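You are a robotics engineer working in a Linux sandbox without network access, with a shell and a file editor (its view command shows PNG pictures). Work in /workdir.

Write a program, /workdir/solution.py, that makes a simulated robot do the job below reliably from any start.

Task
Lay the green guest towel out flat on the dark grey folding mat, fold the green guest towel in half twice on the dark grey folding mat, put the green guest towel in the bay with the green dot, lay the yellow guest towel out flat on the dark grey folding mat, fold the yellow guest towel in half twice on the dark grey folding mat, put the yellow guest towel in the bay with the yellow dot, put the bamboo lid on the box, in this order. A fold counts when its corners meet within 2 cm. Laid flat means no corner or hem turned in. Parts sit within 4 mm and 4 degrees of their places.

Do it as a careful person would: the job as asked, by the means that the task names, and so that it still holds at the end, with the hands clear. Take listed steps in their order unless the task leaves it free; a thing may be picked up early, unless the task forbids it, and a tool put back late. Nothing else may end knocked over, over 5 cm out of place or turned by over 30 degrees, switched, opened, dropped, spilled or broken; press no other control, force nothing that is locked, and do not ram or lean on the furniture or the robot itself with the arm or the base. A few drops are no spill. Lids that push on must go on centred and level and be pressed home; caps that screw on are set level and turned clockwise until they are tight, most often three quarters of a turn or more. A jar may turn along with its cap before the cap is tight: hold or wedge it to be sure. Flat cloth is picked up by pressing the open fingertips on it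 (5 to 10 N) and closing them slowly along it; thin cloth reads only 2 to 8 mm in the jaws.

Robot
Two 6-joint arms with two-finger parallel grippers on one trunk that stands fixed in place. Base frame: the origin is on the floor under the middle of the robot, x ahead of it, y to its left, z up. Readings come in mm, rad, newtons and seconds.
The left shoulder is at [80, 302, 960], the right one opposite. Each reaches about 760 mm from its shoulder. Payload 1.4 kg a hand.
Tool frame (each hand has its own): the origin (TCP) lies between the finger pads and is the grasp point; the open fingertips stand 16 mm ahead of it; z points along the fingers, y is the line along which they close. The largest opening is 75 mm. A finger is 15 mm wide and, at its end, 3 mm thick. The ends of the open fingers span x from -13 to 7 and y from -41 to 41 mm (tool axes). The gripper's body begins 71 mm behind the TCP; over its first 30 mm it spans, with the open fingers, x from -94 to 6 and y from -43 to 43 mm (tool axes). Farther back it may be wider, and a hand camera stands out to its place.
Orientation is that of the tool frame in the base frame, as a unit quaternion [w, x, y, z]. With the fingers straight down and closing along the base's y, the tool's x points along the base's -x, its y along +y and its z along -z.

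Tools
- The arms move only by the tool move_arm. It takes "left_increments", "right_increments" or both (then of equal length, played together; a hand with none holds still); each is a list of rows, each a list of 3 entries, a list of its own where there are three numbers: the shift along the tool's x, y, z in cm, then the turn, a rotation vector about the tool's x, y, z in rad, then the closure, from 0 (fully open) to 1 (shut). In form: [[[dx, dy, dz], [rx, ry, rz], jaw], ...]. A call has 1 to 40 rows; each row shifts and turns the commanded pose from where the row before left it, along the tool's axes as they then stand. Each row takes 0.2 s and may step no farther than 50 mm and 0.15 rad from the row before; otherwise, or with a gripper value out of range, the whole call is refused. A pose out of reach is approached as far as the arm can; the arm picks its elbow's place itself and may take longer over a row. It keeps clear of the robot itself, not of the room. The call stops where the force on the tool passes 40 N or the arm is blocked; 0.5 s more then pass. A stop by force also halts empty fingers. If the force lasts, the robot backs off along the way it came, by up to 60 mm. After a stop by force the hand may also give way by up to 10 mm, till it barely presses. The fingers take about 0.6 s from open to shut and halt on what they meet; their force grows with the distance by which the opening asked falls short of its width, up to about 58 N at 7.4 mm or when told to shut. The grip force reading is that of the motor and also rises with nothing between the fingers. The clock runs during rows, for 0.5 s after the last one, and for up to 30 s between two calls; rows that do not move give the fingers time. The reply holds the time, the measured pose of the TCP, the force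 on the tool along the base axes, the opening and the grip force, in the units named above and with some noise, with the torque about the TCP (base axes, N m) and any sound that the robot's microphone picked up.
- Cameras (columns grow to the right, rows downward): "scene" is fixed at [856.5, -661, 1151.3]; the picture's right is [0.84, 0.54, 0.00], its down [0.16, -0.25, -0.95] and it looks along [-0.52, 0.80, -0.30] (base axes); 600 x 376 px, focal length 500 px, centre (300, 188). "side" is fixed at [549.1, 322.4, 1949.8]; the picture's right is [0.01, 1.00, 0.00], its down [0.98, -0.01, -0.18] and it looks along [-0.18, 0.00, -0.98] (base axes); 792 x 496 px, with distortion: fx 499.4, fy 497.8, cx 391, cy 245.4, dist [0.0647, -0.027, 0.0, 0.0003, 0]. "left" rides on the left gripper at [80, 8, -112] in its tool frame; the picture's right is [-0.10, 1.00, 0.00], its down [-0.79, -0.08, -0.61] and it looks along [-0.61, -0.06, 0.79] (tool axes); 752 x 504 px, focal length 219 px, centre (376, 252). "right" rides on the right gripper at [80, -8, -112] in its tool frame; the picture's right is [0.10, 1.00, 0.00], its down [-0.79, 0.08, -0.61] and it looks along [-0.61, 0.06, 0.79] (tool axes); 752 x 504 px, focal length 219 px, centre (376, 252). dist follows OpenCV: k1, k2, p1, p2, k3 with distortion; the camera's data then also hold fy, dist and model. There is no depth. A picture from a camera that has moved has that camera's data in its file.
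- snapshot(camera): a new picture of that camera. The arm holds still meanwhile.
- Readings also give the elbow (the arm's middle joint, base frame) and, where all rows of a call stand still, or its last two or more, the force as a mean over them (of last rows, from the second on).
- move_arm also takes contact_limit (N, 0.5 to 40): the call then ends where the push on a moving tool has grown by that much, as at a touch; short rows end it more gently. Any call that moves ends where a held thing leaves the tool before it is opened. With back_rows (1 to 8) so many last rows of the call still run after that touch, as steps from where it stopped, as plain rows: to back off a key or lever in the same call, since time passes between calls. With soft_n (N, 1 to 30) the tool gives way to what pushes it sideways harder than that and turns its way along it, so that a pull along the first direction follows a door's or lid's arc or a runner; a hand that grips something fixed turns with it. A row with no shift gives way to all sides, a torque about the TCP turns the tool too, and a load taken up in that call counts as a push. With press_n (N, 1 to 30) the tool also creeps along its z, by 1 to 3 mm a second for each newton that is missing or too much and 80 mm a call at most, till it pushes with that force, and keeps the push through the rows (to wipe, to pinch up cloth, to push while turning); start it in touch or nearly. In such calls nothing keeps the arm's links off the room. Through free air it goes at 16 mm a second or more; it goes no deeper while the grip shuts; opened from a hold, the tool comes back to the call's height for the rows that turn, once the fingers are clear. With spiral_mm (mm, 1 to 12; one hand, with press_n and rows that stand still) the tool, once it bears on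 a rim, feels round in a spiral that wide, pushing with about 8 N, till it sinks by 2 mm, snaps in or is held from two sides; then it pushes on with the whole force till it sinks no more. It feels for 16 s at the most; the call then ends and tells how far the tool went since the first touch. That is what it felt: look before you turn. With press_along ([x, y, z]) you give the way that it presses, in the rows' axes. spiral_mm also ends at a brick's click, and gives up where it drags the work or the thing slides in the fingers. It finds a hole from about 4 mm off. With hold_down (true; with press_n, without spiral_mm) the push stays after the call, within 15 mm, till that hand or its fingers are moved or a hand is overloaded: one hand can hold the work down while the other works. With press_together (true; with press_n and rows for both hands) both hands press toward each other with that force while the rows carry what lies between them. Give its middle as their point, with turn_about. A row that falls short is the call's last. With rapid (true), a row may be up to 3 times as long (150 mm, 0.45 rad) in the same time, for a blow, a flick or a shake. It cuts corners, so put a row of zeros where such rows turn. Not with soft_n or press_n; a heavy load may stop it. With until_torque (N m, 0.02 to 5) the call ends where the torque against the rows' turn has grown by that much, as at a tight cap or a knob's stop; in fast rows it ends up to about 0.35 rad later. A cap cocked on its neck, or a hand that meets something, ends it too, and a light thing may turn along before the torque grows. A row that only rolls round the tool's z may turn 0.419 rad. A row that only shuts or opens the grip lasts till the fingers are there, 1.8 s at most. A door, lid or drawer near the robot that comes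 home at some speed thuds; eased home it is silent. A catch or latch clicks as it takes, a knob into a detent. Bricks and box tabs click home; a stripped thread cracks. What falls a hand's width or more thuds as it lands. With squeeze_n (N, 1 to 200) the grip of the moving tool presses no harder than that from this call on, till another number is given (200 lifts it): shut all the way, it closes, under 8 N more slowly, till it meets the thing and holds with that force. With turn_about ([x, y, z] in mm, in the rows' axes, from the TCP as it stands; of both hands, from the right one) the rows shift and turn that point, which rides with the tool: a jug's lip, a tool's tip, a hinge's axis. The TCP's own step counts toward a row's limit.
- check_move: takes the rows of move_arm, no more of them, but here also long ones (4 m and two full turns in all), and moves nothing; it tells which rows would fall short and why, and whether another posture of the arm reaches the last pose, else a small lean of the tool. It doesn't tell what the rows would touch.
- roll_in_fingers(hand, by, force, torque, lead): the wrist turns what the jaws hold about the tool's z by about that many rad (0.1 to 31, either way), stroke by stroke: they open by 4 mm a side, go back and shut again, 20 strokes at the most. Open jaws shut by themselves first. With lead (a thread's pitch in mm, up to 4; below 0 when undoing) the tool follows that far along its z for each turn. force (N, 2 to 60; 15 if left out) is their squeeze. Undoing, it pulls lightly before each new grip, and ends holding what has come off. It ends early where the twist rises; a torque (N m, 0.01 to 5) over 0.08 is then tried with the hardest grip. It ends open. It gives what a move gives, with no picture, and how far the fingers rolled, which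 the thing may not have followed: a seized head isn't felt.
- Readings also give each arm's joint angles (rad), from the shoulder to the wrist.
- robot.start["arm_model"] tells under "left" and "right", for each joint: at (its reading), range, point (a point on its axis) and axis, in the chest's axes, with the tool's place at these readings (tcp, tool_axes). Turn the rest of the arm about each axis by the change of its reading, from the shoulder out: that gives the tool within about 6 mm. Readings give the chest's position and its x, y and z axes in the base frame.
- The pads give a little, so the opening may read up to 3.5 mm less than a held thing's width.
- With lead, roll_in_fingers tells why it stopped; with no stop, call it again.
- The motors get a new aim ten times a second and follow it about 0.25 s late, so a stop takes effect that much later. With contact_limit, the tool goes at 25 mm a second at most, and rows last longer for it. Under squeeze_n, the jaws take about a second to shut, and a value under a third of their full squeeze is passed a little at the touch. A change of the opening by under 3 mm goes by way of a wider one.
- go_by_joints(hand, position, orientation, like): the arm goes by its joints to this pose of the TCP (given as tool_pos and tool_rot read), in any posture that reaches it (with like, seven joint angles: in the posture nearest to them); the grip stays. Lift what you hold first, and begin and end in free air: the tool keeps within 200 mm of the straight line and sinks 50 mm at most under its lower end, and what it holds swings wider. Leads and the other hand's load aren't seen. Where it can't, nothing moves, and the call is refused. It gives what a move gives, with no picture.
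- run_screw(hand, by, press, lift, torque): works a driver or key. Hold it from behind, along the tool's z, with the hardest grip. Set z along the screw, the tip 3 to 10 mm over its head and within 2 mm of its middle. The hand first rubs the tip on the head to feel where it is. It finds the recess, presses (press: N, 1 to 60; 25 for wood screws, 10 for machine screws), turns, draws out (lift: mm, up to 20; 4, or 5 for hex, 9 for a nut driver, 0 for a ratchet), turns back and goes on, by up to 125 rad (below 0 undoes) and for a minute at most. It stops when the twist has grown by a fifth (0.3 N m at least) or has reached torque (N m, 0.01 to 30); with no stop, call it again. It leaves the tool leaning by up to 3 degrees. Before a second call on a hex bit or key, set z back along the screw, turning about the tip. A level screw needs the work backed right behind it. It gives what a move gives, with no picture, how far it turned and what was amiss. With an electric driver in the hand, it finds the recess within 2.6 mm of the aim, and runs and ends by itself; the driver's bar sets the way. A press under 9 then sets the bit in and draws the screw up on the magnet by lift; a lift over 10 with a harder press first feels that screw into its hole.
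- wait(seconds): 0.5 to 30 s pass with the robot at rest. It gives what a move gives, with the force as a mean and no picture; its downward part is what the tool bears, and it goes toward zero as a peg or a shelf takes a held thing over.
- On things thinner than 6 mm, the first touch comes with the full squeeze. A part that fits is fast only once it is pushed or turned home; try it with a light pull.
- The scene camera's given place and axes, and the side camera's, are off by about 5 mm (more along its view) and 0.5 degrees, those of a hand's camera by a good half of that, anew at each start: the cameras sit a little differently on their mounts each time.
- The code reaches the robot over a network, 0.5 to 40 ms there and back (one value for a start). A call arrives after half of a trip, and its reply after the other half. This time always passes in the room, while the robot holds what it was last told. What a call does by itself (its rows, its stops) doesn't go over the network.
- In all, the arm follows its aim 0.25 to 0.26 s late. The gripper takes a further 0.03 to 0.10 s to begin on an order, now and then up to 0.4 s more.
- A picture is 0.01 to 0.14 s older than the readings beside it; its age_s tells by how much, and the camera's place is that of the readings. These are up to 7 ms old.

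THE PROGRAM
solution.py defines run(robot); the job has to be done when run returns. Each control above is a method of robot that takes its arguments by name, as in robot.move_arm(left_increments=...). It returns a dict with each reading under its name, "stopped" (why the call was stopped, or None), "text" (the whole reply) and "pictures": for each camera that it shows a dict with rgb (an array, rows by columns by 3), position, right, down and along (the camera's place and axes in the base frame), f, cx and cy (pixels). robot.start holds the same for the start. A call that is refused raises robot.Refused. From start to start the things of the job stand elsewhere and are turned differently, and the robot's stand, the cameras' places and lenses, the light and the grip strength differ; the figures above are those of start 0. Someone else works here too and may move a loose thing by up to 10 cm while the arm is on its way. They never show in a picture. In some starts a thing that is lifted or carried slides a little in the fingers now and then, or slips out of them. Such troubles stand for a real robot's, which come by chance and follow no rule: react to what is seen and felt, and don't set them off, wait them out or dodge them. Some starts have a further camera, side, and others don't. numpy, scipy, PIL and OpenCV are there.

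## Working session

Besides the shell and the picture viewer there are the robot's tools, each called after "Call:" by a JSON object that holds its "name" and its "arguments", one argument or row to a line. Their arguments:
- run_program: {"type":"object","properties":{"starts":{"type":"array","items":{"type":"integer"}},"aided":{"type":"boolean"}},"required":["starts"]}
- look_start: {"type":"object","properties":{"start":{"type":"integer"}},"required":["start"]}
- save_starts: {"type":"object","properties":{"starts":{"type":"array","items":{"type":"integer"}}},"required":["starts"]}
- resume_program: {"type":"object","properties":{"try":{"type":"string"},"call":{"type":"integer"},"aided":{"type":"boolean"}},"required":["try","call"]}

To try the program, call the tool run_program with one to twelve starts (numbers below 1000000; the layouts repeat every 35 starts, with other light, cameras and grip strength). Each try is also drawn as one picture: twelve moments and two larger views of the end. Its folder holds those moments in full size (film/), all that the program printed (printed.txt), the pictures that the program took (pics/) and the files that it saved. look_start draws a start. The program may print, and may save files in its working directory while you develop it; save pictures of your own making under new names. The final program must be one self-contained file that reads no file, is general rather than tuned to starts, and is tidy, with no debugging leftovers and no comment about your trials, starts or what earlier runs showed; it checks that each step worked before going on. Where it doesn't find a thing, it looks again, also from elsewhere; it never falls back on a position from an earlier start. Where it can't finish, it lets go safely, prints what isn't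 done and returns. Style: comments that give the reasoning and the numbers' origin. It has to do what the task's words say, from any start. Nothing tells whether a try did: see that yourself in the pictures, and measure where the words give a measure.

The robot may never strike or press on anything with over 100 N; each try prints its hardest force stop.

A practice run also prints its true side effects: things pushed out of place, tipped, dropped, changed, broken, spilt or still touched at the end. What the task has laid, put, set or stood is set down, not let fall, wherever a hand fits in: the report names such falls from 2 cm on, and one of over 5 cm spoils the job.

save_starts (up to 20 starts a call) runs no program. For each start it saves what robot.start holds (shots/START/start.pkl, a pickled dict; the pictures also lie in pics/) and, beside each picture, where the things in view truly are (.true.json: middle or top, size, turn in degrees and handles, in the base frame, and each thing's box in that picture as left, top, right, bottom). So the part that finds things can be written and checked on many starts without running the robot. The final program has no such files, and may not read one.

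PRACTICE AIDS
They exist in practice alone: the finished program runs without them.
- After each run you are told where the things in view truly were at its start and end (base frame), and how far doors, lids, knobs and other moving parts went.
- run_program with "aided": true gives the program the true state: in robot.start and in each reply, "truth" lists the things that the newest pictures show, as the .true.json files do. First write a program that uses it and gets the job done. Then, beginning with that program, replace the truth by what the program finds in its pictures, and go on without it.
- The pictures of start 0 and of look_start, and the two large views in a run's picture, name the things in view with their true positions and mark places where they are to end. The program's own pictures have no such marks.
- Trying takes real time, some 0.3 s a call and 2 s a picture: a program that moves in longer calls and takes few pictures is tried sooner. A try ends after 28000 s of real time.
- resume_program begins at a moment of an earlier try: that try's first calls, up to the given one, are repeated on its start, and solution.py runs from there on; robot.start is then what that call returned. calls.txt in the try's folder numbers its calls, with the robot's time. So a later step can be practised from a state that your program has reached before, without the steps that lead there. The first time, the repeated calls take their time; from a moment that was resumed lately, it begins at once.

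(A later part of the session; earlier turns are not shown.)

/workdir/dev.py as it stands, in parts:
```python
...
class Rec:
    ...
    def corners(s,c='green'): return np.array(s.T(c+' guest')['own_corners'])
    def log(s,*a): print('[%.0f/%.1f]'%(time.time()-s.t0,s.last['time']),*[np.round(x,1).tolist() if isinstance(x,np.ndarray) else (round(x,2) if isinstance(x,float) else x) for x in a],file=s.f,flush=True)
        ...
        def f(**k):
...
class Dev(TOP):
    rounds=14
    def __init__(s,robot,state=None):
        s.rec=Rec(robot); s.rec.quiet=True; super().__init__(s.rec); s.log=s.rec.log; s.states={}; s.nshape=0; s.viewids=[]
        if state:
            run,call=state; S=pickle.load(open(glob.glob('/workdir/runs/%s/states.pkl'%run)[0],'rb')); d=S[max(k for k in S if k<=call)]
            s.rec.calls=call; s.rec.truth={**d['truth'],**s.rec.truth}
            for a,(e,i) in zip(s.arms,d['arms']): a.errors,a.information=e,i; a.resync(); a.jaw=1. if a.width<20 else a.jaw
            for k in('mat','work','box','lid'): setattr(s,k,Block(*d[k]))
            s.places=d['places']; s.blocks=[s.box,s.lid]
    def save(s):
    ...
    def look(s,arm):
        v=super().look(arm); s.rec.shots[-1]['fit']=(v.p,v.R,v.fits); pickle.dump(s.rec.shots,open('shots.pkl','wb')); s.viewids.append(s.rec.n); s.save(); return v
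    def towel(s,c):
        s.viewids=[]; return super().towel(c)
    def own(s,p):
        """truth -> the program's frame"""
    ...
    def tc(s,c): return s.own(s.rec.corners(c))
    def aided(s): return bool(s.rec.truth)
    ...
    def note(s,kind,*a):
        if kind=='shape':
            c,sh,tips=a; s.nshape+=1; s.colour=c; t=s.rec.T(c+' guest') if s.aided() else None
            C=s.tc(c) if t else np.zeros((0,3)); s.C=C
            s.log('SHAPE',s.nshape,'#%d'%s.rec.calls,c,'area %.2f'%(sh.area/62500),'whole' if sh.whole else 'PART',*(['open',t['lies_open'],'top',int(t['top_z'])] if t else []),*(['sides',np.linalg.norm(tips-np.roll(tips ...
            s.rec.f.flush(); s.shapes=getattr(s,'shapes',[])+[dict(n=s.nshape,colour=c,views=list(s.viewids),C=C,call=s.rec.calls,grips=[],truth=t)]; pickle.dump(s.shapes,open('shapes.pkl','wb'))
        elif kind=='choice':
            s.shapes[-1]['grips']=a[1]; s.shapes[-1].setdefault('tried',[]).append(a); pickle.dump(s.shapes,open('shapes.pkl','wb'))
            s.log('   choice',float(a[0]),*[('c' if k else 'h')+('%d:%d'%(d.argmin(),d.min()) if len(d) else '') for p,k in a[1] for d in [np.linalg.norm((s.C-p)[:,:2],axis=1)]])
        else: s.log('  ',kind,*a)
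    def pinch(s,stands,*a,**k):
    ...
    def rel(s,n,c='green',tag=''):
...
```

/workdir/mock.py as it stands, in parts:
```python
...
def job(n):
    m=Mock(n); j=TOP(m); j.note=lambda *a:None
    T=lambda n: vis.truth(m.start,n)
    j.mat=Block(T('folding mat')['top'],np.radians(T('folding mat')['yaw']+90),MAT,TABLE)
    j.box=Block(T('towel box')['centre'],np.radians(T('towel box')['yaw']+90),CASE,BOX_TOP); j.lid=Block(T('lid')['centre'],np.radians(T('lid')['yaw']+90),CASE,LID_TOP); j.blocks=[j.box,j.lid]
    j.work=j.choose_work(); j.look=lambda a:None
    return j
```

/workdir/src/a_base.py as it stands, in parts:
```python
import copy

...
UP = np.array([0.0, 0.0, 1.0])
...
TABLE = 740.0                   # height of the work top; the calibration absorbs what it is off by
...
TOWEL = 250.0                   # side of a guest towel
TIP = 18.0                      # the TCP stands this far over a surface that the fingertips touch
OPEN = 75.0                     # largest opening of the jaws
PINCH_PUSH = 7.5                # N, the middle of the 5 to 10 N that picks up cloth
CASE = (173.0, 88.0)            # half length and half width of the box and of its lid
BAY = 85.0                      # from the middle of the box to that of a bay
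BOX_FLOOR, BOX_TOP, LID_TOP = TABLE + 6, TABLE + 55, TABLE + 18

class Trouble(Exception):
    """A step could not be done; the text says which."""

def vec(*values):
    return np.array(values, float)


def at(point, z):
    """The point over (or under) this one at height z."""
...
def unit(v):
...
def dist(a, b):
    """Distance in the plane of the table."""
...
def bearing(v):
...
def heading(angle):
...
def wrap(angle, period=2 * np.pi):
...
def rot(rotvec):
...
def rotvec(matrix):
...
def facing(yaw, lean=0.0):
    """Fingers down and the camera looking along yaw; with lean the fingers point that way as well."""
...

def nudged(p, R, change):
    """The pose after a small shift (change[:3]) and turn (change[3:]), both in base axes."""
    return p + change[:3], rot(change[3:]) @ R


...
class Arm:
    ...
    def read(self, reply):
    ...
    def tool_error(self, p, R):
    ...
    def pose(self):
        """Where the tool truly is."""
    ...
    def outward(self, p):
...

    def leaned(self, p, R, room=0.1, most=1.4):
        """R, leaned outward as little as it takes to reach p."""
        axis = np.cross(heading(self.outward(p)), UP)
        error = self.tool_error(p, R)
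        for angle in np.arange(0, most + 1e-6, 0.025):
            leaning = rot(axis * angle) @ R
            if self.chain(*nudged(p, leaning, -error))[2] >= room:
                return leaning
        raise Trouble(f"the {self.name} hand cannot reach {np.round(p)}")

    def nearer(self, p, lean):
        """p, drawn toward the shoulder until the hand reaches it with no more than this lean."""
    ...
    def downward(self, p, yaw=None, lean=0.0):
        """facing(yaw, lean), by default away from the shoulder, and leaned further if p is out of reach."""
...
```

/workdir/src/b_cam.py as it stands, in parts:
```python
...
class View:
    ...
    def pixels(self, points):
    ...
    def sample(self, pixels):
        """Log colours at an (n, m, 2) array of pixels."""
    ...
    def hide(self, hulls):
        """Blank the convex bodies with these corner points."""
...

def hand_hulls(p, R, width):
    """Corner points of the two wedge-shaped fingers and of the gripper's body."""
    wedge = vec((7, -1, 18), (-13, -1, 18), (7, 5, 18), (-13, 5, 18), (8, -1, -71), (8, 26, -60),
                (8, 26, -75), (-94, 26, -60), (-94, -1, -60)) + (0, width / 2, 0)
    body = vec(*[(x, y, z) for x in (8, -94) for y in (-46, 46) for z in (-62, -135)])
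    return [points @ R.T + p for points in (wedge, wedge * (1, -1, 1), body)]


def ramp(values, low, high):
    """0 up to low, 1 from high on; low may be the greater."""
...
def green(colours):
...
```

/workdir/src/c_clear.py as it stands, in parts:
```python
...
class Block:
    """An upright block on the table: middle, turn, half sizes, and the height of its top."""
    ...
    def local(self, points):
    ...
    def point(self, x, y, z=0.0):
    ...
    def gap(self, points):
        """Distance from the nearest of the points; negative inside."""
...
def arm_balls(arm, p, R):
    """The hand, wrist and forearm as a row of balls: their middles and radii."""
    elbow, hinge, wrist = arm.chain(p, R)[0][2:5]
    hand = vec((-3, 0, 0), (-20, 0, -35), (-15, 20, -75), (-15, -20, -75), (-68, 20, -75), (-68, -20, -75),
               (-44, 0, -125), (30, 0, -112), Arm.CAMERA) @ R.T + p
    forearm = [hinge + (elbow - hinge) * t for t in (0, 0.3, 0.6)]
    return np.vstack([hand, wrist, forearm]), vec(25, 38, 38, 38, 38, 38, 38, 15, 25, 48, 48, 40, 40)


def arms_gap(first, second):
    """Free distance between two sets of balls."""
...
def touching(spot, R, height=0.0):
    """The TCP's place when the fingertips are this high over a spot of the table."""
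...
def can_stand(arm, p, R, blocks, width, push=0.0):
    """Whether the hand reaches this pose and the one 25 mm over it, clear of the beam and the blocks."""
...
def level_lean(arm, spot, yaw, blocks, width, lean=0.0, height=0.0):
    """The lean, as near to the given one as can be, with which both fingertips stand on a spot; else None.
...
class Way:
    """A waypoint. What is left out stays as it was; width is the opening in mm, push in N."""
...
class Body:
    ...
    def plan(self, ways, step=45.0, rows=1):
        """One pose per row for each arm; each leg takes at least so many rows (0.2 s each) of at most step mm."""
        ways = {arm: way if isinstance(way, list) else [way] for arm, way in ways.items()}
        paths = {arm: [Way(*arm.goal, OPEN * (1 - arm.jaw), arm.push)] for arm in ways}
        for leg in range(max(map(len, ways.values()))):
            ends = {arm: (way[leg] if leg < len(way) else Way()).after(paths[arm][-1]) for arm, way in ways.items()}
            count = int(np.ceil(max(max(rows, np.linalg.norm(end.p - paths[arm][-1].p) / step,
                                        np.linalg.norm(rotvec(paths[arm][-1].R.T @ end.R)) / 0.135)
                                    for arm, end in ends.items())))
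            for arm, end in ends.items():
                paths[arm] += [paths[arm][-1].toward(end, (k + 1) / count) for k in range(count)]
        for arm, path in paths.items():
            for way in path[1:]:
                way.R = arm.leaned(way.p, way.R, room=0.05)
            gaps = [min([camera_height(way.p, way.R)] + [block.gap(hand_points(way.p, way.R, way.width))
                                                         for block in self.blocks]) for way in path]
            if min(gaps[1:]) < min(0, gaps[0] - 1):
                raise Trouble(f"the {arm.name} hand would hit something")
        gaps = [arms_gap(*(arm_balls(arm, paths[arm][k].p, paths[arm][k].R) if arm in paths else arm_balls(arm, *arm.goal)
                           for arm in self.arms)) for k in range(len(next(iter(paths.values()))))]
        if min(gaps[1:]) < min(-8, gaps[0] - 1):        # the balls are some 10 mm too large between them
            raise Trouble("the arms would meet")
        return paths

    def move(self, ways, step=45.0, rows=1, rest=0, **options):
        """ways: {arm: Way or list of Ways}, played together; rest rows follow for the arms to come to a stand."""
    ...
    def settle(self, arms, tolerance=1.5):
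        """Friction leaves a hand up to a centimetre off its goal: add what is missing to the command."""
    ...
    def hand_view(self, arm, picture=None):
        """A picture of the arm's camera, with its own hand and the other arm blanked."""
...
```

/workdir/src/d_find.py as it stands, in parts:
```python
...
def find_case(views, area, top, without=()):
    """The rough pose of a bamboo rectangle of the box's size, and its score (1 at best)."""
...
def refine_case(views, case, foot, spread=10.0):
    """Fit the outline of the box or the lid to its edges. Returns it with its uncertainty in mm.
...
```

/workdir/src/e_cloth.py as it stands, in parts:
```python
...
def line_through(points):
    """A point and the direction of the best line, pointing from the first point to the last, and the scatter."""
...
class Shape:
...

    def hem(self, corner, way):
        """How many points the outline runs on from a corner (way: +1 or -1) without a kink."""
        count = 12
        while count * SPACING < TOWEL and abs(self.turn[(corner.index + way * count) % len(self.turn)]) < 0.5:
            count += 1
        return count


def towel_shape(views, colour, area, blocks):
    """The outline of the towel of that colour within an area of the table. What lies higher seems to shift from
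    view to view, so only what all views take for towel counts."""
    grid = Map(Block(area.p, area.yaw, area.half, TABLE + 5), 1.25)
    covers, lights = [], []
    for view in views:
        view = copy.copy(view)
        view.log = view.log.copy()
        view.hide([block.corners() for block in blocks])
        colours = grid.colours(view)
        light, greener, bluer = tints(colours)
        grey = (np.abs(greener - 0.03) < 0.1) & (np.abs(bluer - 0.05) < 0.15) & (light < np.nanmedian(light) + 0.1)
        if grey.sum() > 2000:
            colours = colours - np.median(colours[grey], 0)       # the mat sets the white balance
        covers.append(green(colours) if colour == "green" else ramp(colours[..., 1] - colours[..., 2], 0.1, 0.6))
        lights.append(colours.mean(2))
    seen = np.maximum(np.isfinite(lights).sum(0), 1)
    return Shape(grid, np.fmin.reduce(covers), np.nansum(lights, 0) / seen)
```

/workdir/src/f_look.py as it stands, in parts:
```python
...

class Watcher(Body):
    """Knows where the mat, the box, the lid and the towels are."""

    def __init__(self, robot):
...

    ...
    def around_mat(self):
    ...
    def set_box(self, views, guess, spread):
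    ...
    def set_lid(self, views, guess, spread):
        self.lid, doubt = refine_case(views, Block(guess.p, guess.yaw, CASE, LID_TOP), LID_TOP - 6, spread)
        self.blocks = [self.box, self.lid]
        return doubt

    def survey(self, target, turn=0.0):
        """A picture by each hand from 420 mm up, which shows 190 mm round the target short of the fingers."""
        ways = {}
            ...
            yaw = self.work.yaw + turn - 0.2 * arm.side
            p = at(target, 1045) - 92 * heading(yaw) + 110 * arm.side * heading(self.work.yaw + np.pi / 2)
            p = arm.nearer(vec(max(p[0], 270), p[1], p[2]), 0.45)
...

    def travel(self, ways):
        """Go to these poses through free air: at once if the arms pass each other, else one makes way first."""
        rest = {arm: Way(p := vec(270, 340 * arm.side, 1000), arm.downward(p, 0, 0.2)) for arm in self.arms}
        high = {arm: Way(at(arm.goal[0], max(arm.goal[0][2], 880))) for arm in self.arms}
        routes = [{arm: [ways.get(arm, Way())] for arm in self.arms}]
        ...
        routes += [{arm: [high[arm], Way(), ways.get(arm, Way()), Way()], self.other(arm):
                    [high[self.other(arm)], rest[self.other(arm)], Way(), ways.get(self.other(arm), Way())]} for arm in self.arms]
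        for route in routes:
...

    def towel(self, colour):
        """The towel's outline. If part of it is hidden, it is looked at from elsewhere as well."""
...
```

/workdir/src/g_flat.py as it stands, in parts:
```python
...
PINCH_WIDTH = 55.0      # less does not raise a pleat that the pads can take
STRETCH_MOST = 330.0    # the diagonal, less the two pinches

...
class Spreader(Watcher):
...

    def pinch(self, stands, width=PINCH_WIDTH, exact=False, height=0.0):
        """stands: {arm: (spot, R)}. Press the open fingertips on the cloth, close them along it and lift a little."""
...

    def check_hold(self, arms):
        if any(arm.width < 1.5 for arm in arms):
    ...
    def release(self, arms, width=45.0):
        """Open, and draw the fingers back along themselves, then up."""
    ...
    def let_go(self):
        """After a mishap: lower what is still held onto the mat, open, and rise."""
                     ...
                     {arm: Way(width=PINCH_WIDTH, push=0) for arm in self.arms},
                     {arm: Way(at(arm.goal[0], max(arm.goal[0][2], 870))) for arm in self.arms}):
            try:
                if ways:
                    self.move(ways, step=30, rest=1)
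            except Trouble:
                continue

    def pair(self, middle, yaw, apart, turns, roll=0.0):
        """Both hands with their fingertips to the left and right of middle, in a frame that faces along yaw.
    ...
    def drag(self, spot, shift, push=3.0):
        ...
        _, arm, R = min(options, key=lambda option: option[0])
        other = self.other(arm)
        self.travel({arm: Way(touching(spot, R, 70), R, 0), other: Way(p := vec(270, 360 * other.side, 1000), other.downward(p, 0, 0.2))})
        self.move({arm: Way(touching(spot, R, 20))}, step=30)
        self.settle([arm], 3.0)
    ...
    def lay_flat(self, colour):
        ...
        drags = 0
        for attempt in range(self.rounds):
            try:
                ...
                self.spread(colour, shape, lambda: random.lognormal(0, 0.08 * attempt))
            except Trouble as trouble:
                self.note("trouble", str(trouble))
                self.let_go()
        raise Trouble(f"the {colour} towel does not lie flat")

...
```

View /workdir/view/a.png

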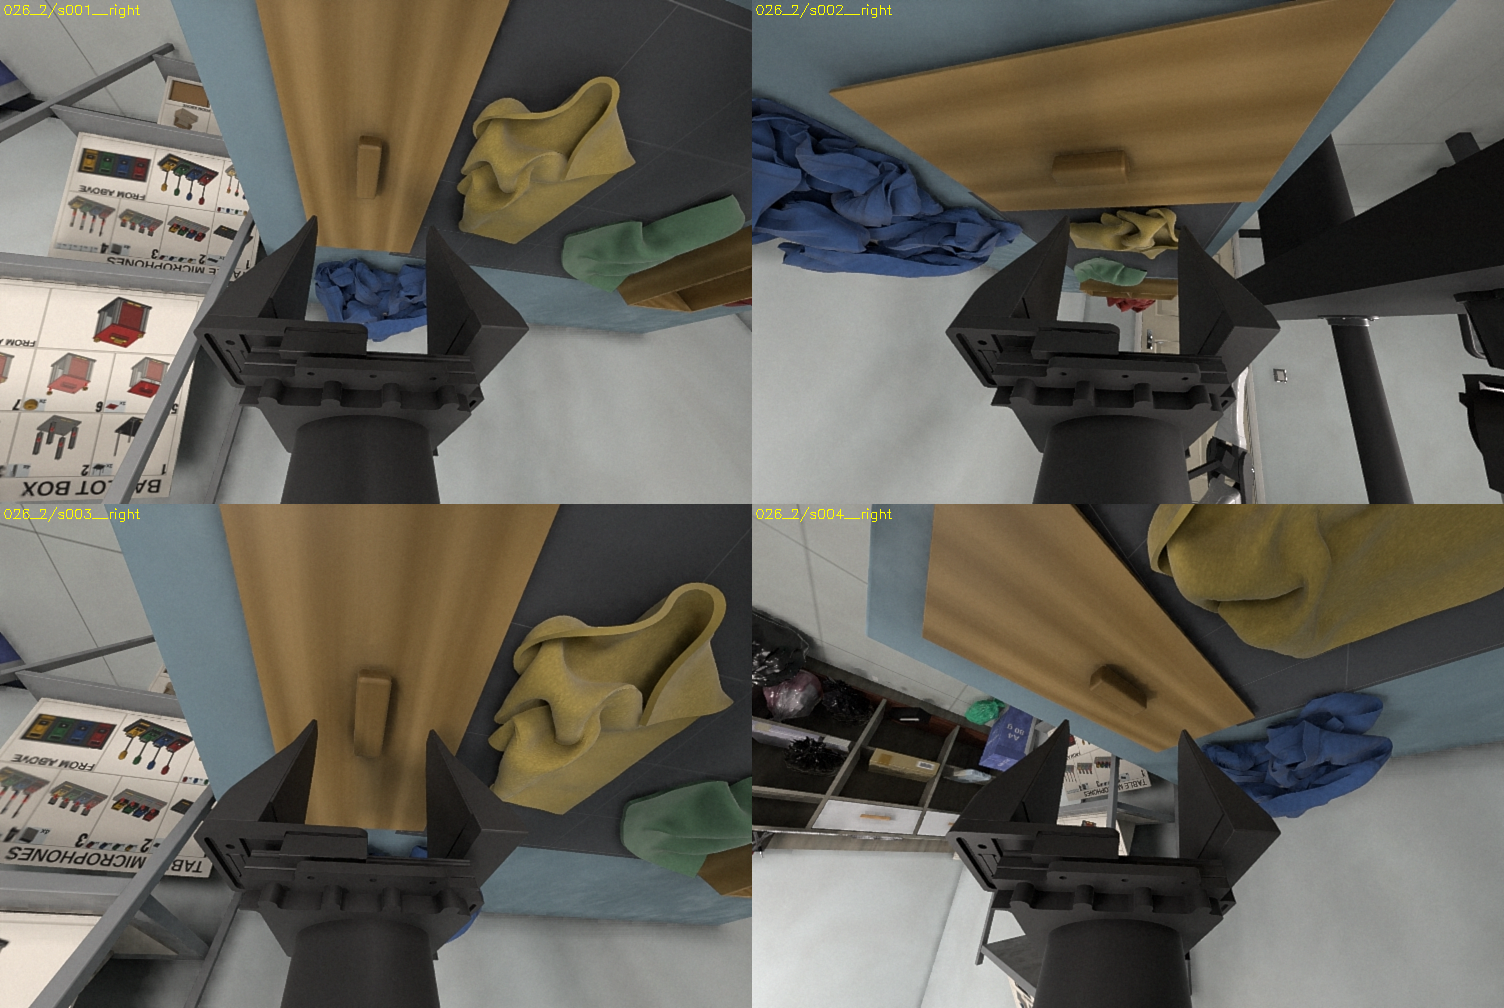

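```bash
cd /workdir; python3 - <<'E'
import re
def sub(f,a,b,n=1):
    s=open('src/'+f).read(); assert s.count(a)>=1,(f,a); open('src/'+f,'w').write(s.replace(a,b) if n==0 else s.replace(a,b,n))
sub('a_base.py','BOX_FLOOR, BOX_TOP, LID_TOP = TABLE + 6, TABLE + 55, TABLE + 18','''BOX_FLOOR, BOX_TOP = TABLE + 6, TABLE + 55
WALL = 8.0                      # thickness of the box's walls
PLUG, PLATE, KNOB = 8.0, 5.0, 22.0      # heights of the lid's parts, from below''')
sub('a_base.py','''def nudged(''','''def tipped(R, toward, angle):
    """R with the fingers swung from straight down toward a level direction."""
    return rot(np.cross(toward, UP) * angle) @ R


def nudged(''')
sub('a_base.py','''        axis = np.cross(heading(self.outward(p)), UP)
        error = self.tool_error(p, R)''','''        error = self.tool_error(p, R)''')
sub('a_base.py','leaning = rot(axis * angle) @ R','leaning = tipped(R, heading(self.outward(p)), angle)')
sub('c_clear.py','vec(25, 38, 38, 38, 38, 38, 38, 15, 25, 48, 48, 40, 40)','vec(25, 38, 44, 44, 44, 44, 38, 15, 29, 48, 50, 42, 42)')
sub('c_clear.py','''if min(gaps[1:]) < min(-8, gaps[0] - 1):        # the balls are some 10 mm too large between them''','''if min(gaps[1:]) < min(-4, gaps[0] - 3):''')
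sub('f_look.py','''Block(guess.p, guess.yaw, CASE, LID_TOP), LID_TOP - 6, spread)''','''Block(guess.p, guess.yaw, CASE, TABLE + PLUG + PLATE), TABLE + PLUG, spread)''')
sub('f_look.py','''    def survey(self, target, turn=0.0):
        """A picture by each hand from 420 mm up, which shows 190 mm round the target short of the fingers."""''','''    def survey(self, target, turn=0.0, close=False):
        """A picture by each hand, which shows 240 mm round the target (close: 150 mm) short of the fingers."""
        height, back = (900, 10) if close else (1045, 92)''')
sub('f_look.py','p = at(target, 1045) - 92 * heading(yaw) + 110 *','p = at(target, height) - back * heading(yaw) + 115 *')
sub('f_look.py','''        rest = {arm: Way(p := vec(270, 340 * arm.side, 1000), arm.downward(p, 0, 0.2)) for arm in self.arms}
''','')
sub('f_look.py','rest[self.other(arm)]','aside(self.other(arm))')
sub('f_look.py','''class Watcher(Body):''','''def aside(arm):
    """Where a hand waits: high on its own side, out of the other one's way."""
    p = vec(270, 360 * arm.side, 1000)
    return Way(p, arm.downward(p, 0, 0.2))


class Watcher(Body):''')
s=open('src/f_look.py').read(); s=s[:s.index('    def towel(self')]+'''    def reach(self, ways):
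        """travel, with a hand that has no part in it put aside."""
        self.travel({arm: ways.get(arm) or aside(arm) for arm in self.arms})

    def towel(self, colour, close=False):
        """The towel's outline. If part of it is hidden, it is looked at from elsewhere as well."""
        views, shape = [], None
        clinging = dict.fromkeys(self.arms, 0)
        for turn, fallback in ((0, self.places[colour]), (0.35, self.mat.point(0, 130)), (-0.35, self.mat.point(0, -130))):
            views += self.survey(shape.middle if shape else fallback, turn, close and not turn)
            for arm, view in zip(self.arms, views[-2:]):
                clinging[arm] += at_fingertip(arm, view, colour, self.blocks)
                if clinging[arm] == 2:
                    raise Snag(arm)
            try:
                shape = towel_shape(views, colour, self.around_mat(), self.blocks)
            except Trouble:
                continue
            self.places[colour] = shape.middle
            if turn or (shape.whole and not any(clinging.values())):
                return shape
        raise Trouble(f"the {colour} towel was not found")
'''
open('src/f_look.py','w').write(s)
sub('a_base.py','''def vec(''','''class Snag(Trouble):
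    """A towel clings to a finger of this arm."""

    def __init__(self, arm):
        super().__init__(f"the towel clings to the {arm.name} hand")
        self.arm = arm


def vec(''')
s=open('src/e_cloth.py').read(); s=s[:s.index('def towel_shape')]+'''def cloth(colours, colour):
    """1 for the towel of that colour (for yellow, bamboo too), 0 for the mat and the table."""
    return green(colours) if colour == "green" else ramp(colours[..., 1] - colours[..., 2], 0.1, 0.6)


def at_fingertip(arm, view, colour, blocks):
    """Whether the towel's colour fills the place just ahead of either fingertip."""
    view = view.without(blocks if colour == "yellow" else [])
    p, R = arm.pose
    patch = vec(*[(0, arm.width / 2 - inward, ahead) for inward in (0, 4, 8) for ahead in (30, 40, 50)])
    shares = np.nan_to_num(cloth(view.sample(view.pixels(np.array([patch, patch * (1, -1, 1)]) @ R.T + p)), colour))
    return bool(shares.mean(1).max() > 0.6)


'''+s[s.index('def towel_shape'):]
s=s.replace('''        view = copy.copy(view)
        view.log = view.log.copy()
        view.hide([block.corners() for block in blocks])
        colours = grid.colours(view)
''','''        colours = grid.colours(view.without(blocks))
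''').replace('''covers.append(green(colours) if colour == "green" else ramp(colours[..., 1] - colours[..., 2], 0.1, 0.6))''','covers.append(cloth(colours, colour))')
s=s.replace('''    def hem(self''','''    def sides(self, yaw):
        """The best line along each of four sides that face about yaw, then a quarter turn further, and so on."""
        normals = np.cross(np.roll(self.outline, -4, 0) - np.roll(self.outline, 4, 0), UP)
        lines = []
        for k in range(4):
            out = heading(yaw + k * np.pi / 2)
            facing_out = normals @ out > 0.85 * np.linalg.norm(normals, axis=1)
            if facing_out.sum() < 20:
                raise Trouble("the towel has no four straight sides")
            points = self.outline[facing_out]
            lines.append(line_through(points[np.argsort(points @ np.cross(UP, out))][4:-4]))
        return lines

    def rectangle(self, yaw):
        """The outline as a block turned by about yaw, and how far (mm) it sticks out of that."""
        for _ in range(2):
            lines = self.sides(yaw)
            yaw += np.mean([wrap(bearing(line[1]) - yaw, np.pi / 2) for line in lines])
        front, left, back, right = (line[0] @ heading(yaw + k * np.pi / 2) for k, line in enumerate(lines))
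        block = Block(rot(UP * yaw) @ vec(front - back, left - right, 0) / 2, yaw, ((front + back) / 2, (left + right) / 2), TABLE)
        return block, float((np.abs(block.local(self.outline)[:, :2]) - block.half).max())

    def hem(self''')
open('src/e_cloth.py','w').write(s)
sub('b_cam.py','''def hand_hulls(''','''    def without(self, blocks):
        other = copy.copy(self)
        other.log = self.log.copy()
        other.hide([block.corners() for block in blocks])
        return other


def hand_hulls(''')
sub('b_cam.py','np.nan\n\n\n    def without','np.nan\n\n    def without')
s=open('src/g_flat.py').read()
a=s.index('    def pinch('); b=s.index('    def check_hold')
s=s[:a]+'''    def pinch(self, stands, width=PINCH_WIDTH, exact=False, height=0.0, push=PINCH_PUSH):
        """stands: {arm: (spot, R)}. Press the open fingertips on the cloth, close them along it and lift a little."""
        def over(rise, **rest):
            return {arm: Way(touching(spot, R, height + rise), R, **rest) for arm, (spot, R) in stands.items()}

        self.reach(over(70, width=width))
        if exact:
            for arm in stands:
                self.look(arm)      # calibrates the arm in this very posture
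        self.move(over(16 if exact else 25), step=30)
        self.settle(stands, 1.0 if exact else 4.0)
        self.move(over(0, push=push), rows=3)
        try:
            # A row that moves a little lasts 0.2 s; one that only shuts would wait for the fingers.
            self.move(over(-0.3, width=0), rows=6, rest=2)
        except Trouble as trouble:
            # Cloth that shifts under the closing fingers can end the call; the pinch is good all the same.
            self.note("closing", str(trouble))
            self.move(over(0, width=0, push=push / 2), rows=4, rest=2)
        self.move(over(12, push=0), rows=2)
        self.check_hold(stands)

'''+s[b:]
s=s.replace('''{arm: Way(at(arm.goal[0], max(arm.goal[0][2], 870))) for arm in self.arms}):''','''{arm: Way(at(arm.goal[0] + 30 * unit(arm.goal[0] - self.other(arm).goal[0]), max(arm.goal[0][2], 870)))
                      for arm in self.arms}):''')
s=s.replace('''        other = self.other(arm)
        self.travel({arm: Way(touching(spot, R, 70), R, 0), other: Way(p := vec(270, 360 * other.side, 1000), other.downward(p, 0, 0.2))})
''','''        self.reach({arm: Way(touching(spot, R, 70), R, 0)})
''')
s=s.replace('''    def pair(self, middle''','''    def pull_off(self, caught):
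        """Free a finger that a towel clings to: the other hand takes the hanging cloth and pulls it off."""
        other = self.other(caught)
        top = self.work.point(-10, 0, 300)
        above, beside = facing(caught.outward(top), 0.8), facing(other.outward(top), 1.3)
        self.travel({caught: Way(top - TIP * above[:, 2], above, 0), other: Way(top - 130 * UP - 130 * beside[:, 2], beside, OPEN)})
        self.move({other: Way(top - 130 * UP + 10 * beside[:, 2])}, step=25, rest=2)
        self.move({other: Way(width=0)}, rest=1)
        self.move({caught: Way(width=OPEN)})
        if other.width < 1.5:
            return
        # The soft arms pull with 30 N when told to stand 250 mm farther apart than the cloth allows.
        ends = {arm: self.work.point(-10, 220 * arm.side, 190) for arm in self.arms}
        self.move({arm: Way(p, facing(self.work.yaw - arm.side, 0.9)) for arm, p in ends.items()}, step=12, rest=1)
        self.move({other: Way(p := self.work.point(0, 0, 190), other.downward(p))})

    def pair(self, middle''')
s=s.replace('''            except Trouble as trouble:
                self.note("trouble", str(trouble))
                self.let_go()
''','''            except Trouble as trouble:
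                self.recover(trouble)
''')
s=s.replace('''    def pull_off(''','''    def recover(self, trouble):
        self.note("trouble", str(trouble))
        if isinstance(trouble, Snag):
            with contextlib.suppress(Trouble):
                self.pull_off(trouble.arm)
        self.let_go()

    def pull_off(''')
s=s.replace('''            try:
                if ways:
                    self.move(ways, step=30, rest=1)
            except Trouble:
                continue
''','''            with contextlib.suppress(Trouble):
                if ways:
                    self.move(ways, step=30, rest=1)
''').replace('range(self.rounds)','range(ROUNDS)').replace('STRETCH_MOST = 330.0 ','ROUNDS = 14             # looks at a towel before it is given up\nSTRETCH_MOST = 330.0 ')
open('src/g_flat.py','w').write(s)
sub('a_base.py','import copy','import contextlib\nimport copy')
E
cat > src/h_fold.py <<'E'


# ---------------------------------------------------------------------------------------------
# Folding
# ---------------------------------------------------------------------------------------------

# A towel lifted along its middle line hangs in two equal halves, and is folded once it is laid down on
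# one of them. Rows: how far short of the crest's place, the fingertips' height, the hand's roll. The long
# drag keeps the hems from curling under, and the roll turns the pinch the way the crest will lie.
FOLD_PATH = ((150, 130, 0.0), (120, 100, 0.3), (70, 55, 0.7), (30, 25, 0.9), (0, 18, 0.9))
FIRST_BIAS = 8.0
SECOND_BIAS = 3.0
SECOND_DEPTH = 50.0


class Folder(Spreader):
    """Folds a flat towel in half twice."""

    def double_over(self, stands, crest, way, swing, **pinching):
        """Lift the cloth at the stands, turn it by swing and draw it along way until its crest lies at crest."""
        middle = np.mean([spot for spot, _ in stands.values()], 0)
        turn = rot(UP * swing)
        ways = {}
        for arm, (spot, R) in stands.items():
            ways[arm] = [Way(touching(spot, R, 125), R)]
            for short, height, roll in FOLD_PATH:
                rolled = tipped(turn @ R, -way, roll)
                ways[arm].append(Way(touching(crest - short * way + turn @ (spot - middle), rolled, height), rolled))
        self.pinch(stands, exact=True, **pinching)
        self.note("pinched", stands)
        self.move(ways, step=25)
        self.check_hold(stands)
        self.release(stands, 35)

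    def first_fold(self, colour, tips):
        """Each hand takes the middle of a side; the crest is laid toward the robot. Returns the strip, x to its hems."""
        middles = (tips + np.roll(tips, -1, 0)) / 2
        options = []
        for k in range(4):
            across = unit(middles[k] - middles[k - 2])
            ahead = np.cross(across, UP)
            stands = {}
            for arm, edge in zip(self.arms, (middles[k], middles[k - 2])):
                spot, yaw = edge - 22 * arm.side * across + FIRST_BIAS * ahead, bearing(-arm.side * across)
                lean = level_lean(arm, spot, yaw, self.blocks, PINCH_WIDTH, 0.4)
                if lean is not None:
                    stands[arm] = spot, facing(yaw, lean)
            if len(stands) == 2 and arms_gap(*(arm_balls(arm, touching(*stand), stand[1]) for arm, stand in stands.items())) > 0:
                options.append((wrap(self.work.yaw - bearing(ahead)), stands))
        if not options:
            raise Trouble("the hands do not reach the towel's sides")
        swing, stands = min(options, key=lambda option: abs(option[0]))
        way = -heading(self.work.yaw)
        crest = self.work.p + 100 * way
        while crest[0] < 375:       # the rolled hands need this much room behind them
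            crest = crest - 5 * way
        self.double_over(stands, crest, way, swing)
        self.places[colour] = crest - TOWEL / 4 * way
        shape = self.towel(colour, close=True)
        strip, excess = shape.rectangle(self.work.yaw)
        self.note("folded", colour, 1, shape, strip, excess)
        if abs(strip.half[0] * 2 - TOWEL / 2) > 25 or abs(strip.half[1] * 2 - TOWEL) > 25:
            raise Trouble("the first fold is not even")
        return strip

    def second_fold(self, colour, strip):
        """One hand takes the strip's middle and lays it toward its own side. Returns the stack, x to its first hems."""
        for arm in self.arms:
            spot = strip.point(strip.half[0] - SECOND_DEPTH, -SECOND_BIAS * arm.side)
            lean = level_lean(arm, spot, strip.yaw, self.blocks, 65)
            if lean is not None:
                break
        else:
            raise Trouble("no hand reaches the strip's middle")
        way = arm.side * heading(self.work.yaw + np.pi / 2)
        crest = spot + 50 * way
        while any(block.gap(crest[None]) < 135 and block.gap(crest[None] - way) > block.gap(crest[None]) for block in self.blocks):
            crest = crest - 5 * way
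        self.double_over({arm: (spot, facing(strip.yaw, lean))}, crest, way, wrap(self.work.yaw - strip.yaw), width=65, push=8, height=3)
        self.places[colour] = crest - TOWEL / 4 * way
        shape = self.towel(colour, close=True)
        stack, excess = shape.rectangle(self.work.yaw)
        self.note("folded", colour, 2, shape, stack, excess)
        if np.abs(stack.half * 2 - TOWEL / 2).max() > 30:
            raise Trouble("the second fold is not even")
        return stack
E
cat > src/i_pack.py <<'E'


# ---------------------------------------------------------------------------------------------
# Box and lid
# ---------------------------------------------------------------------------------------------

def walls(box):
    """The box's sides and its divider."""
    long, short = CASE
    return ([Block(box.point(0, y * (short - WALL / 2)), box.yaw, (long, WALL / 2), BOX_TOP) for y in (-1, 1)]
            + [Block(box.point(x * (long - WALL / 2), 0), box.yaw, (WALL / 2, short), BOX_TOP) for x in (-1, 0, 1)])


class Packer(Folder):
    """Puts folded towels into the box, and the lid on it."""

    @contextlib.contextmanager
    def among(self, blocks):
        """Keep clear of these blocks only, for a while."""
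        self.blocks = blocks
        try:
            yield
        finally:
            self.blocks = [self.box, self.lid]

    def bay(self, colour):
        return self.box.point(-BAY if colour == "green" else BAY, 0)

    def find_box_again(self):
        views = self.survey(self.box.p)
        guess = find_case(views, Block(self.box.p, self.box.yaw, (330, 300), TABLE), TABLE + 35, [self.lid])[0]
        self.set_box(views, guess, 10)

    def stow(self, colour, stack):
        """Pinch the stack's middle, so that it hangs evenly, and spread it on the floor of its bay."""
        bay = self.bay(colour)
        options = []
        for arm in self.arms:
            for lean in np.arange(-0.3, 0.76, 0.075):
                takes = [R for k in (1, 3) for R in [facing(stack.yaw + k * np.pi / 2, lean)]
                         if can_stand(arm, touching(stack.p, R, 10), R, self.blocks, OPEN, 9)]
                puts = [R for k in range(4) for R in [facing(self.box.yaw + k * np.pi / 2, lean)]
                        if can_stand(arm, touching(bay, R, 14), R, walls(self.box), OPEN, 3)]
                options += [(abs(lean) + 0.1 * np.linalg.norm(rotvec(take.T @ put)), arm, take, put) for take in takes for put in puts]
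        if not options:
            raise Trouble("no hand reaches both the folded towel and its bay")
        _, arm, take, put = min(options, key=lambda option: option[0])
        self.pinch({arm: (stack.p, take)}, OPEN, height=10, push=9)
        # The stack hangs some 60 mm below the fingertips, and has to clear the rim.
        self.move({arm: [Way(touching(stack.p, take, 135)), Way(touching(bay, put, 135), put)]}, step=30, rest=1)
        self.check_hold([arm])
        self.look(arm)
        self.note("over bay", colour)
        with self.among(walls(self.box)):
            self.settle([arm], 2.0)
            self.move({arm: Way(touching(bay, put, 22))}, step=15)
            self.move({arm: Way(touching(bay, put, 20), width=OPEN, push=2)}, rows=5, rest=1)
            self.move({arm: [Way(arm.goal[0] - 30 * put[:, 2], push=0), Way(touching(bay, put, 135))]}, step=25)
        self.survey(bay, close=True)
        self.note("stowed", colour)

    def find_lid(self, arm, lid, rise=0.0):
        """Look at the lid from above and from the side; rise is the height of what it lies on."""
        views = []
        for x, y, z, yaw, lean in ((-20, 90 * arm.side, 230, -0.8 * arm.side, 0.3), (10, 0, 200, 0, 0.25)):
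            p = arm.nearer(lid.point(x, y, z + rise), 0.6)
            self.reach({arm: Way(p, arm.downward(p, self.work.yaw + yaw, lean), OPEN)})
            views.append(self.look(arm))
        top = TABLE + rise + PLUG + PLATE
        area = Block(lid.p, lid.yaw, (320, 240), TABLE)
        guess, score = find_case(views, area, top, [] if rise else [self.box])
        found, doubt = refine_case(views, guess, top - PLATE, 6)
        self.note("lid", found, score, doubt)
        if score < 0.5:
            raise Trouble("the lid was not found")
        return found

    def knob_stands(self, arm, lid, rise=0.0):
        """The hand's poses on the knob, in the lid's frame, that it can reach there: fingertips 5 mm over the plate."""
        poses = []
        for lean in np.arange(-0.3, 0.76, 0.075):
            for turn in (0, np.pi):
                R = facing(turn, lean)
                p = UP * (PLUG + PLATE + 5) - TIP * R[:, 2] + 3 * R[:, 0]
                if all(can_stand(arm, lid.point(*p) + UP * (rise + up), lid.R @ R, [], 45) for up in (0, 45)):
                    poses.append((round(lean, 3), p, R))
        return poses

    def move_lid(self, arm, target, rise):
        """Carry the lid by its knob to target, which is rise over the table."""
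        start = self.lid
        options = [(abs(lean - 0.1), p, R, goal) for lean, p, R in self.knob_stands(arm, start)
                   for goal in (target, Block(target.p, target.yaw + np.pi, CASE, target.top))
                   if any(np.allclose(R, other) for _, _, other in self.knob_stands(arm, goal, rise))]
        if not options:
            return False
        _, p, R, goal = min(options, key=lambda option: option[0])

        def holding(lid, height, **rest):
            return {arm: Way(lid.point(*p) + UP * height, lid.R @ R, **rest)}

        with self.among([]):
            self.reach(holding(start, 70, width=50))
            self.look(arm)
            self.move(holding(start, 25), step=25)
            self.settle([arm], 1.0)
            self.move(holding(start, 0), rows=3)
            self.settle([arm], 1.5)
            self.move({arm: Way(width=0)}, rest=1)
            self.note("knob", arm.width)
            if not 12 < arm.width < 28:
                raise Trouble("the knob is not in the fingers")
            self.move(holding(start, 45), step=15)
            self.note("lifted", arm)
            if rise:
                self.move(holding(start, rise + 35), step=15)
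            self.move(holding(goal, rise + 35), step=20, rest=1)
            self.settle([arm], 1.0)
            self.look(arm)
            self.note("lifted", arm)
            self.move(holding(goal, rise + PLUG + 4), step=10)
            self.settle([arm], 0.7)
            self.note("lifted", arm)
            self.move(holding(goal, rise, push=6), rows=5, rest=1)
            self.note("lifted", arm)
            self.move({arm: Way(width=50, push=0)}, rest=1)
            self.move(holding(goal, rise + 70), step=25)
        self.lid = Block(goal.p, goal.yaw, CASE, TABLE + rise + PLUG + PLATE)
        self.blocks = [self.box, self.lid]
        return True

    def put_lid_on(self):
        seat = BOX_TOP - TABLE - PLUG
        for _ in range(3):
            arm = min(self.arms, key=lambda arm: dist(self.lid.p, arm.foot) + 0.5 * dist(self.box.p, arm.foot))
            self.lid = self.find_lid(arm, self.lid)
            self.blocks = [self.box, self.lid]
            if self.move_lid(arm, self.box, seat):
                self.find_lid(arm, self.lid, seat)
                return
            self.move_lid(arm, Block(self.work.p, self.work.yaw, CASE, TABLE), 0)
E
python3 - <<'E'
s=open('/workdir/dev.py').read()
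s=s.replace("    rounds=14\n","").replace("def towel(s,c):\n        s.viewids=[]; return super().towel(c)","def towel(s,c,**k):\n        s.viewids=[]; s.colour=c; return super().towel(c,**k)")
s=s.replace("        else: s.log('  ',kind,*a)","""        elif kind=='pinched':
            if s.aided():
                for x in a[0]: s.look(x)
                C=s.tc(s.colour); T=[x.pose[0]+TIP*x.pose[1][:,2] for x in a[0]]; y=[x.pose[1][:,1] for x in a[0]][0]; y=y*np.sign(y@(heading(s.work.yaw)+heading(s.work.yaw+np.pi/2))); m=np.mean(T,0)
                s.log('   pinched: corners along closing line',np.round((C-m)@y).astype(int),'miss',*[np.round(t-sp)[:2].astype(int) for t,(sp,_) in zip(T,a[0].values())])
        elif kind=='folded':
            c,k,sh,b,ex=a; s.log('FOLD%d'%k,'#%d'%s.rec.calls,c,'size',b.half*2,'excess',ex,'area %.3f'%(sh.area/62500),'yaw',int(np.degrees(b.yaw-s.work.yaw))); s.rel(b.R[:,0],c,'F%d'%k)
            s.folds=getattr(s,'folds',[])+[dict(k=k,colour=c,views=list(s.viewids),C=s.tc(c) if s.aided() else None,call=s.rec.calls,block=(b.p,b.yaw,b.half),excess=ex)]; pickle.dump(s.folds,open('folds.pkl','wb'))
        elif kind in('stowed','over bay'):
            s.rel(s.box.R[:,0],a[0],kind+' #%d'%s.rec.calls)
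            if s.aided() and kind=='stowed': s.log('   off bay',(s.own(s.rec.T(a[0]+' guest')['centre'])-s.bay(a[0]))[:2])
        elif kind=='lid':
            s.log('LID #%d'%s.rec.calls,'score',a[1],'doubt',a[2]); s.lidlog(a[0])
        elif kind=='lifted':
            s.hand_view(a[0]); s.log('   hand',a[0].pose[0],'F',a[0].force,'w',a[0].width); s.lidlog(s.box)
        else: s.log('  ',kind,*a)
    def lidlog(s,b):
        if s.aided():
            t=s.rec.T('lid'); x=s.rec.T('towel box'); m=s.rec.T('folding mat')
            s.log('   est-true',(b.p-s.own(t['centre']))[:2],wrap(np.degrees(b.yaw-s.mat.yaw)-t['yaw']+m['yaw'],180),'lid-box',np.subtract(t['centre'],x['centre'])[:2],wrap(t['yaw']-x['yaw'],180),'z',t['foot_top_z'],'tilt',t['tilt'],'box',np.subtract(x['centre'],m['top'])[:2])""")
open('/workdir/dev.py','w').write(s)
E
cat > t4.py <<'E'
from mock import *
import collections,traceback,dev
for n in (2,4,7,10,11,14,17,20,24,0):
    j=job(n); j.note=lambda *a:None; res=[]; t0=time.time()
    class S:
        def __init__(s,b): s.b=b
        def rectangle(s,y): return s.b,0
    def T(name,f):
        try: f(); res.append(name+' ok')
        except Trouble as t:
            res.append(name+': '+str(t)[:36]+'@'+[f.line[:34] for f in traceback.extract_tb(t.__traceback__) if f.name in('double_over','stow','move_lid','pull_off','first_fold','second_fold','find_lid','survey')][-1]); j.let_go()
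    for yaw in (0,0.35,-0.35):
        def go():
            j.survey(j.work.p); tips=np.array([j.work.p+rot(UP*(j.work.yaw+yaw))@vec(x,y,0)*126 for x,y in((1,1),(-1,1),(-1,-1),(1,-1))])
            def tw(c,close,h=iter([(63,126),(63,63)])): j.survey(j.places[c],0,close); return S(Block(j.places[c],j.work.yaw,next(h),TABLE))
            j.towel=tw; st=j.second_fold('green',j.first_fold('green',tips)); j.stow('green' if yaw else 'yellow',st)
        T('f%.1f'%yaw,go)
    T('pull',lambda:(j.pull_off(j.left),j.let_go(),j.pull_off(j.right),j.let_go()))
    j.robot.hold=20; dev.find_case=lambda v,a,top,w:(Block(j.lid.p,j.lid.yaw,CASE,top),1); dev.refine_case=lambda v,g,f,s:(g,1)
    T('lid',j.put_lid_on); print(n,res,dist(j.lid.p,j.box.p)<1,round(time.time()-t0),round(j.robot.r['time']))
E
sed -i 's/CASE,LID_TOP/CASE,TABLE+13/' mock.py; python3 t4.py
```

```text
2 ['f0.0: the left hand cannot reach [336. 173@self.release(stands, 35)', 'f0.3: the left hand cannot reach [336. 173@self.release(stands, 35)', 'f-0.3: the left hand cannot reach [336. 173@self.release(stands, 35)', 'pull ok', 'lid ok'] True 5 133
4 ['f0.0 ok', 'f0.3 ok', 'f-0.3 ok', 'pull ok', 'lid ok'] True 13 247
7 ['f0.0: the left hand cannot reach [336. 173@self.release(stands, 35)', 'f0.3: the left hand cannot reach [336. 173@self.release(stands, 35)', 'f-0.3: the left hand cannot reach [336. 173@self.release(stands, 35)', 'pull ok', 'lid ok'] True 8 134
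10 ['f0.0 ok', 'f0.3 ok', 'f-0.3 ok', 'pull ok', 'lid ok'] True 13 248
11 ['f0.0: the right hand cannot reach [ 336. -@self.release(stands, 35)', 'f0.3: the right hand cannot reach [ 336. -@self.release(stands, 35)', 'f-0.3: the right hand cannot reach [ 336. -@self.release(stands, 35)', 'pull ok', 'lid ok'] True 10 135
14 ['f0.0: the left hand cannot reach [336. 173@self.release(stands, 35)', 'f0.3: the left hand cannot reach [336. 173@self.release(stands, 35)', 'f-0.3: the left hand cannot reach [336. 173@self.release(stands, 35)', 'pull ok', 'lid ok'] True 8 136
17 ['f0.0 ok', 'f0.3 ok', 'f-0.3 ok', 'pull ok', 'lid ok'] True 8 249
20 ['f0.0 ok', 'f0.3 ok', 'f-0.3 ok', 'pull ok', 'lid ok'] True 9 246
24 ['f0.0: the right hand cannot reach [ 336. -@self.release(stands, 35)', 'f0.3: the right hand cannot reach [ 336. -@self.release(stands, 35)', 'f-0.3: the right hand cannot reach [ 336. -@self.release(stands, 35)', 'pull ok', 'lid ok'] True 8 133
0 ['f0.0: the hands do not reach the towel\'s s@raise Trouble("the hands do not re', 'f0.3: the left hand cannot reach [540. 339@self.move(ways, step=25)', 'f-0.3: the hands do not reach the towel\'s s@raise Trouble("the hands do not re', 'pull: the left hand cannot reach [602. 407@self.move({arm: Way(p, facing(self', 'lid ok'] False 2 43
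```

```bash
cd /workdir; python3 - <<'E'
def sub(f,a,b):
    s=open('src/'+f).read(); assert s.count(a)==1,(f,a); open('src/'+f,'w').write(s.replace(a,b))
sub('a_base.py','''"""R, leaned outward as little as it takes to reach p."""''','''"""R, leaned outward (or a little inward) no more than it takes to reach p."""''')
sub('a_base.py','for angle in np.arange(0, most + 1e-6, 0.025):','for angle in sorted(np.arange(-16, 57) * 0.025, key=abs):')
sub('a_base.py','room=0.1, most=1.4','room=0.1')
s=open('src/h_fold.py').read()
a=s.index('    def double_over'); b=s.index('    def first_fold')
s=s[:a]+'''    def double_over(self, stands, crest, way, swing, **pinching):
        """Lift the cloth at the stands, turn it by swing and draw it along way until its crest lies at crest,
        or short of that if the rolled hands have no room there. Returns where the folded towel lies."""
        middle = np.mean([spot for spot, _ in stands.values()], 0)
        turn = rot(UP * swing)

        def laying(arm, short, height, roll):
            spot, R = stands[arm]
            R = tipped(turn @ R, -way, roll)
            return Way(touching(crest - short * way + turn @ (spot - middle), R, height), R)

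        for _ in range(20):
            ends = {arm: laying(arm, *FOLD_PATH[-1]) for arm in stands}
            if all(can_stand(arm, end.p - back * end.R[:, 2], end.R, self.blocks, OPEN) for arm, end in ends.items() for back in (0, 35)):
                break
            crest = crest - 5 * way
        self.pinch(stands, exact=True, **pinching)
        self.note("pinched", stands)
        self.move({arm: [Way(touching(spot, R, 125), R)] + [laying(arm, *row) for row in FOLD_PATH]
                   for arm, (spot, R) in stands.items()}, step=25)
        self.check_hold(stands)
        self.release(stands, 35)
        return crest - TOWEL / 4 * way

'''+s[b:]
s=s.replace('''        self.double_over(stands, crest, way, swing)
        self.places[colour] = crest - TOWEL / 4 * way
''','''        self.places[colour] = self.double_over(stands, crest, way, swing)
''')
a=s.index('        crest = spot + 50 * way'); b=s.index('        shape = self.towel(colour, close=True)\n        stack')
s=s[:a]+'''        self.places[colour] = self.double_over({arm: (spot, facing(strip.yaw, lean))}, spot + 50 * way, way,
                                               wrap(self.work.yaw - strip.yaw), width=65, push=8, height=3)
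'''+s[b:]
open('src/h_fold.py','w').write(s)
E
python3 t4.py
```

```text
2 ['f0.0 ok', 'f0.3 ok', 'f-0.3 ok', 'pull ok', 'lid ok'] True 15 253
4 ['f0.0 ok', 'f0.3 ok', 'f-0.3 ok', 'pull ok', 'lid ok'] True 13 247
7 ['f0.0 ok', 'f0.3 ok', 'f-0.3 ok', 'pull ok', 'lid ok'] True 14 254
10 ['f0.0 ok', 'f0.3 ok', 'f-0.3 ok', 'pull ok', 'lid ok'] True 16 253
11 ['f0.0: no hand reaches both the folded towe@raise Trouble("no hand reaches bot', 'f0.3 ok', 'f-0.3 ok', 'pull ok', 'lid ok'] True 14 233
14 ['f0.0 ok', 'f0.3: the left hand cannot reach [484. 122@self.move({arm: [Way(touching(stac', 'f-0.3: the left hand cannot reach [484. 122@self.move({arm: [Way(touching(stac', 'pull ok', 'lid ok'] True 15 237
17 ['f0.0 ok', 'f0.3: the left hand cannot reach [497.  73@self.move({arm: [Way(touching(stac', 'f-0.3: the left hand cannot reach [497.  73@self.move({arm: [Way(touching(stac', 'pull ok', 'lid ok'] True 11 235
20 ['f0.0 ok', 'f0.3 ok', 'f-0.3 ok', 'pull ok', 'lid ok'] True 11 246
24 ['f0.0: no hand reaches both the folded towe@raise Trouble("no hand reaches bot', 'f0.3 ok', 'f-0.3 ok', 'pull ok', 'lid ok'] True 13 231
0 ['f0.0: the hands do not reach the towel\'s s@raise Trouble("the hands do not re', 'f0.3: the left hand cannot reach [589. 290@self.move({arm: [Way(touching(spot', 'f-0.3: the hands do not reach the towel\'s s@raise Trouble("the hands do not re', 'pull: the left hand cannot reach [602. 407@self.move({arm: Way(p, facing(self', 'lid ok'] False 2 43
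```

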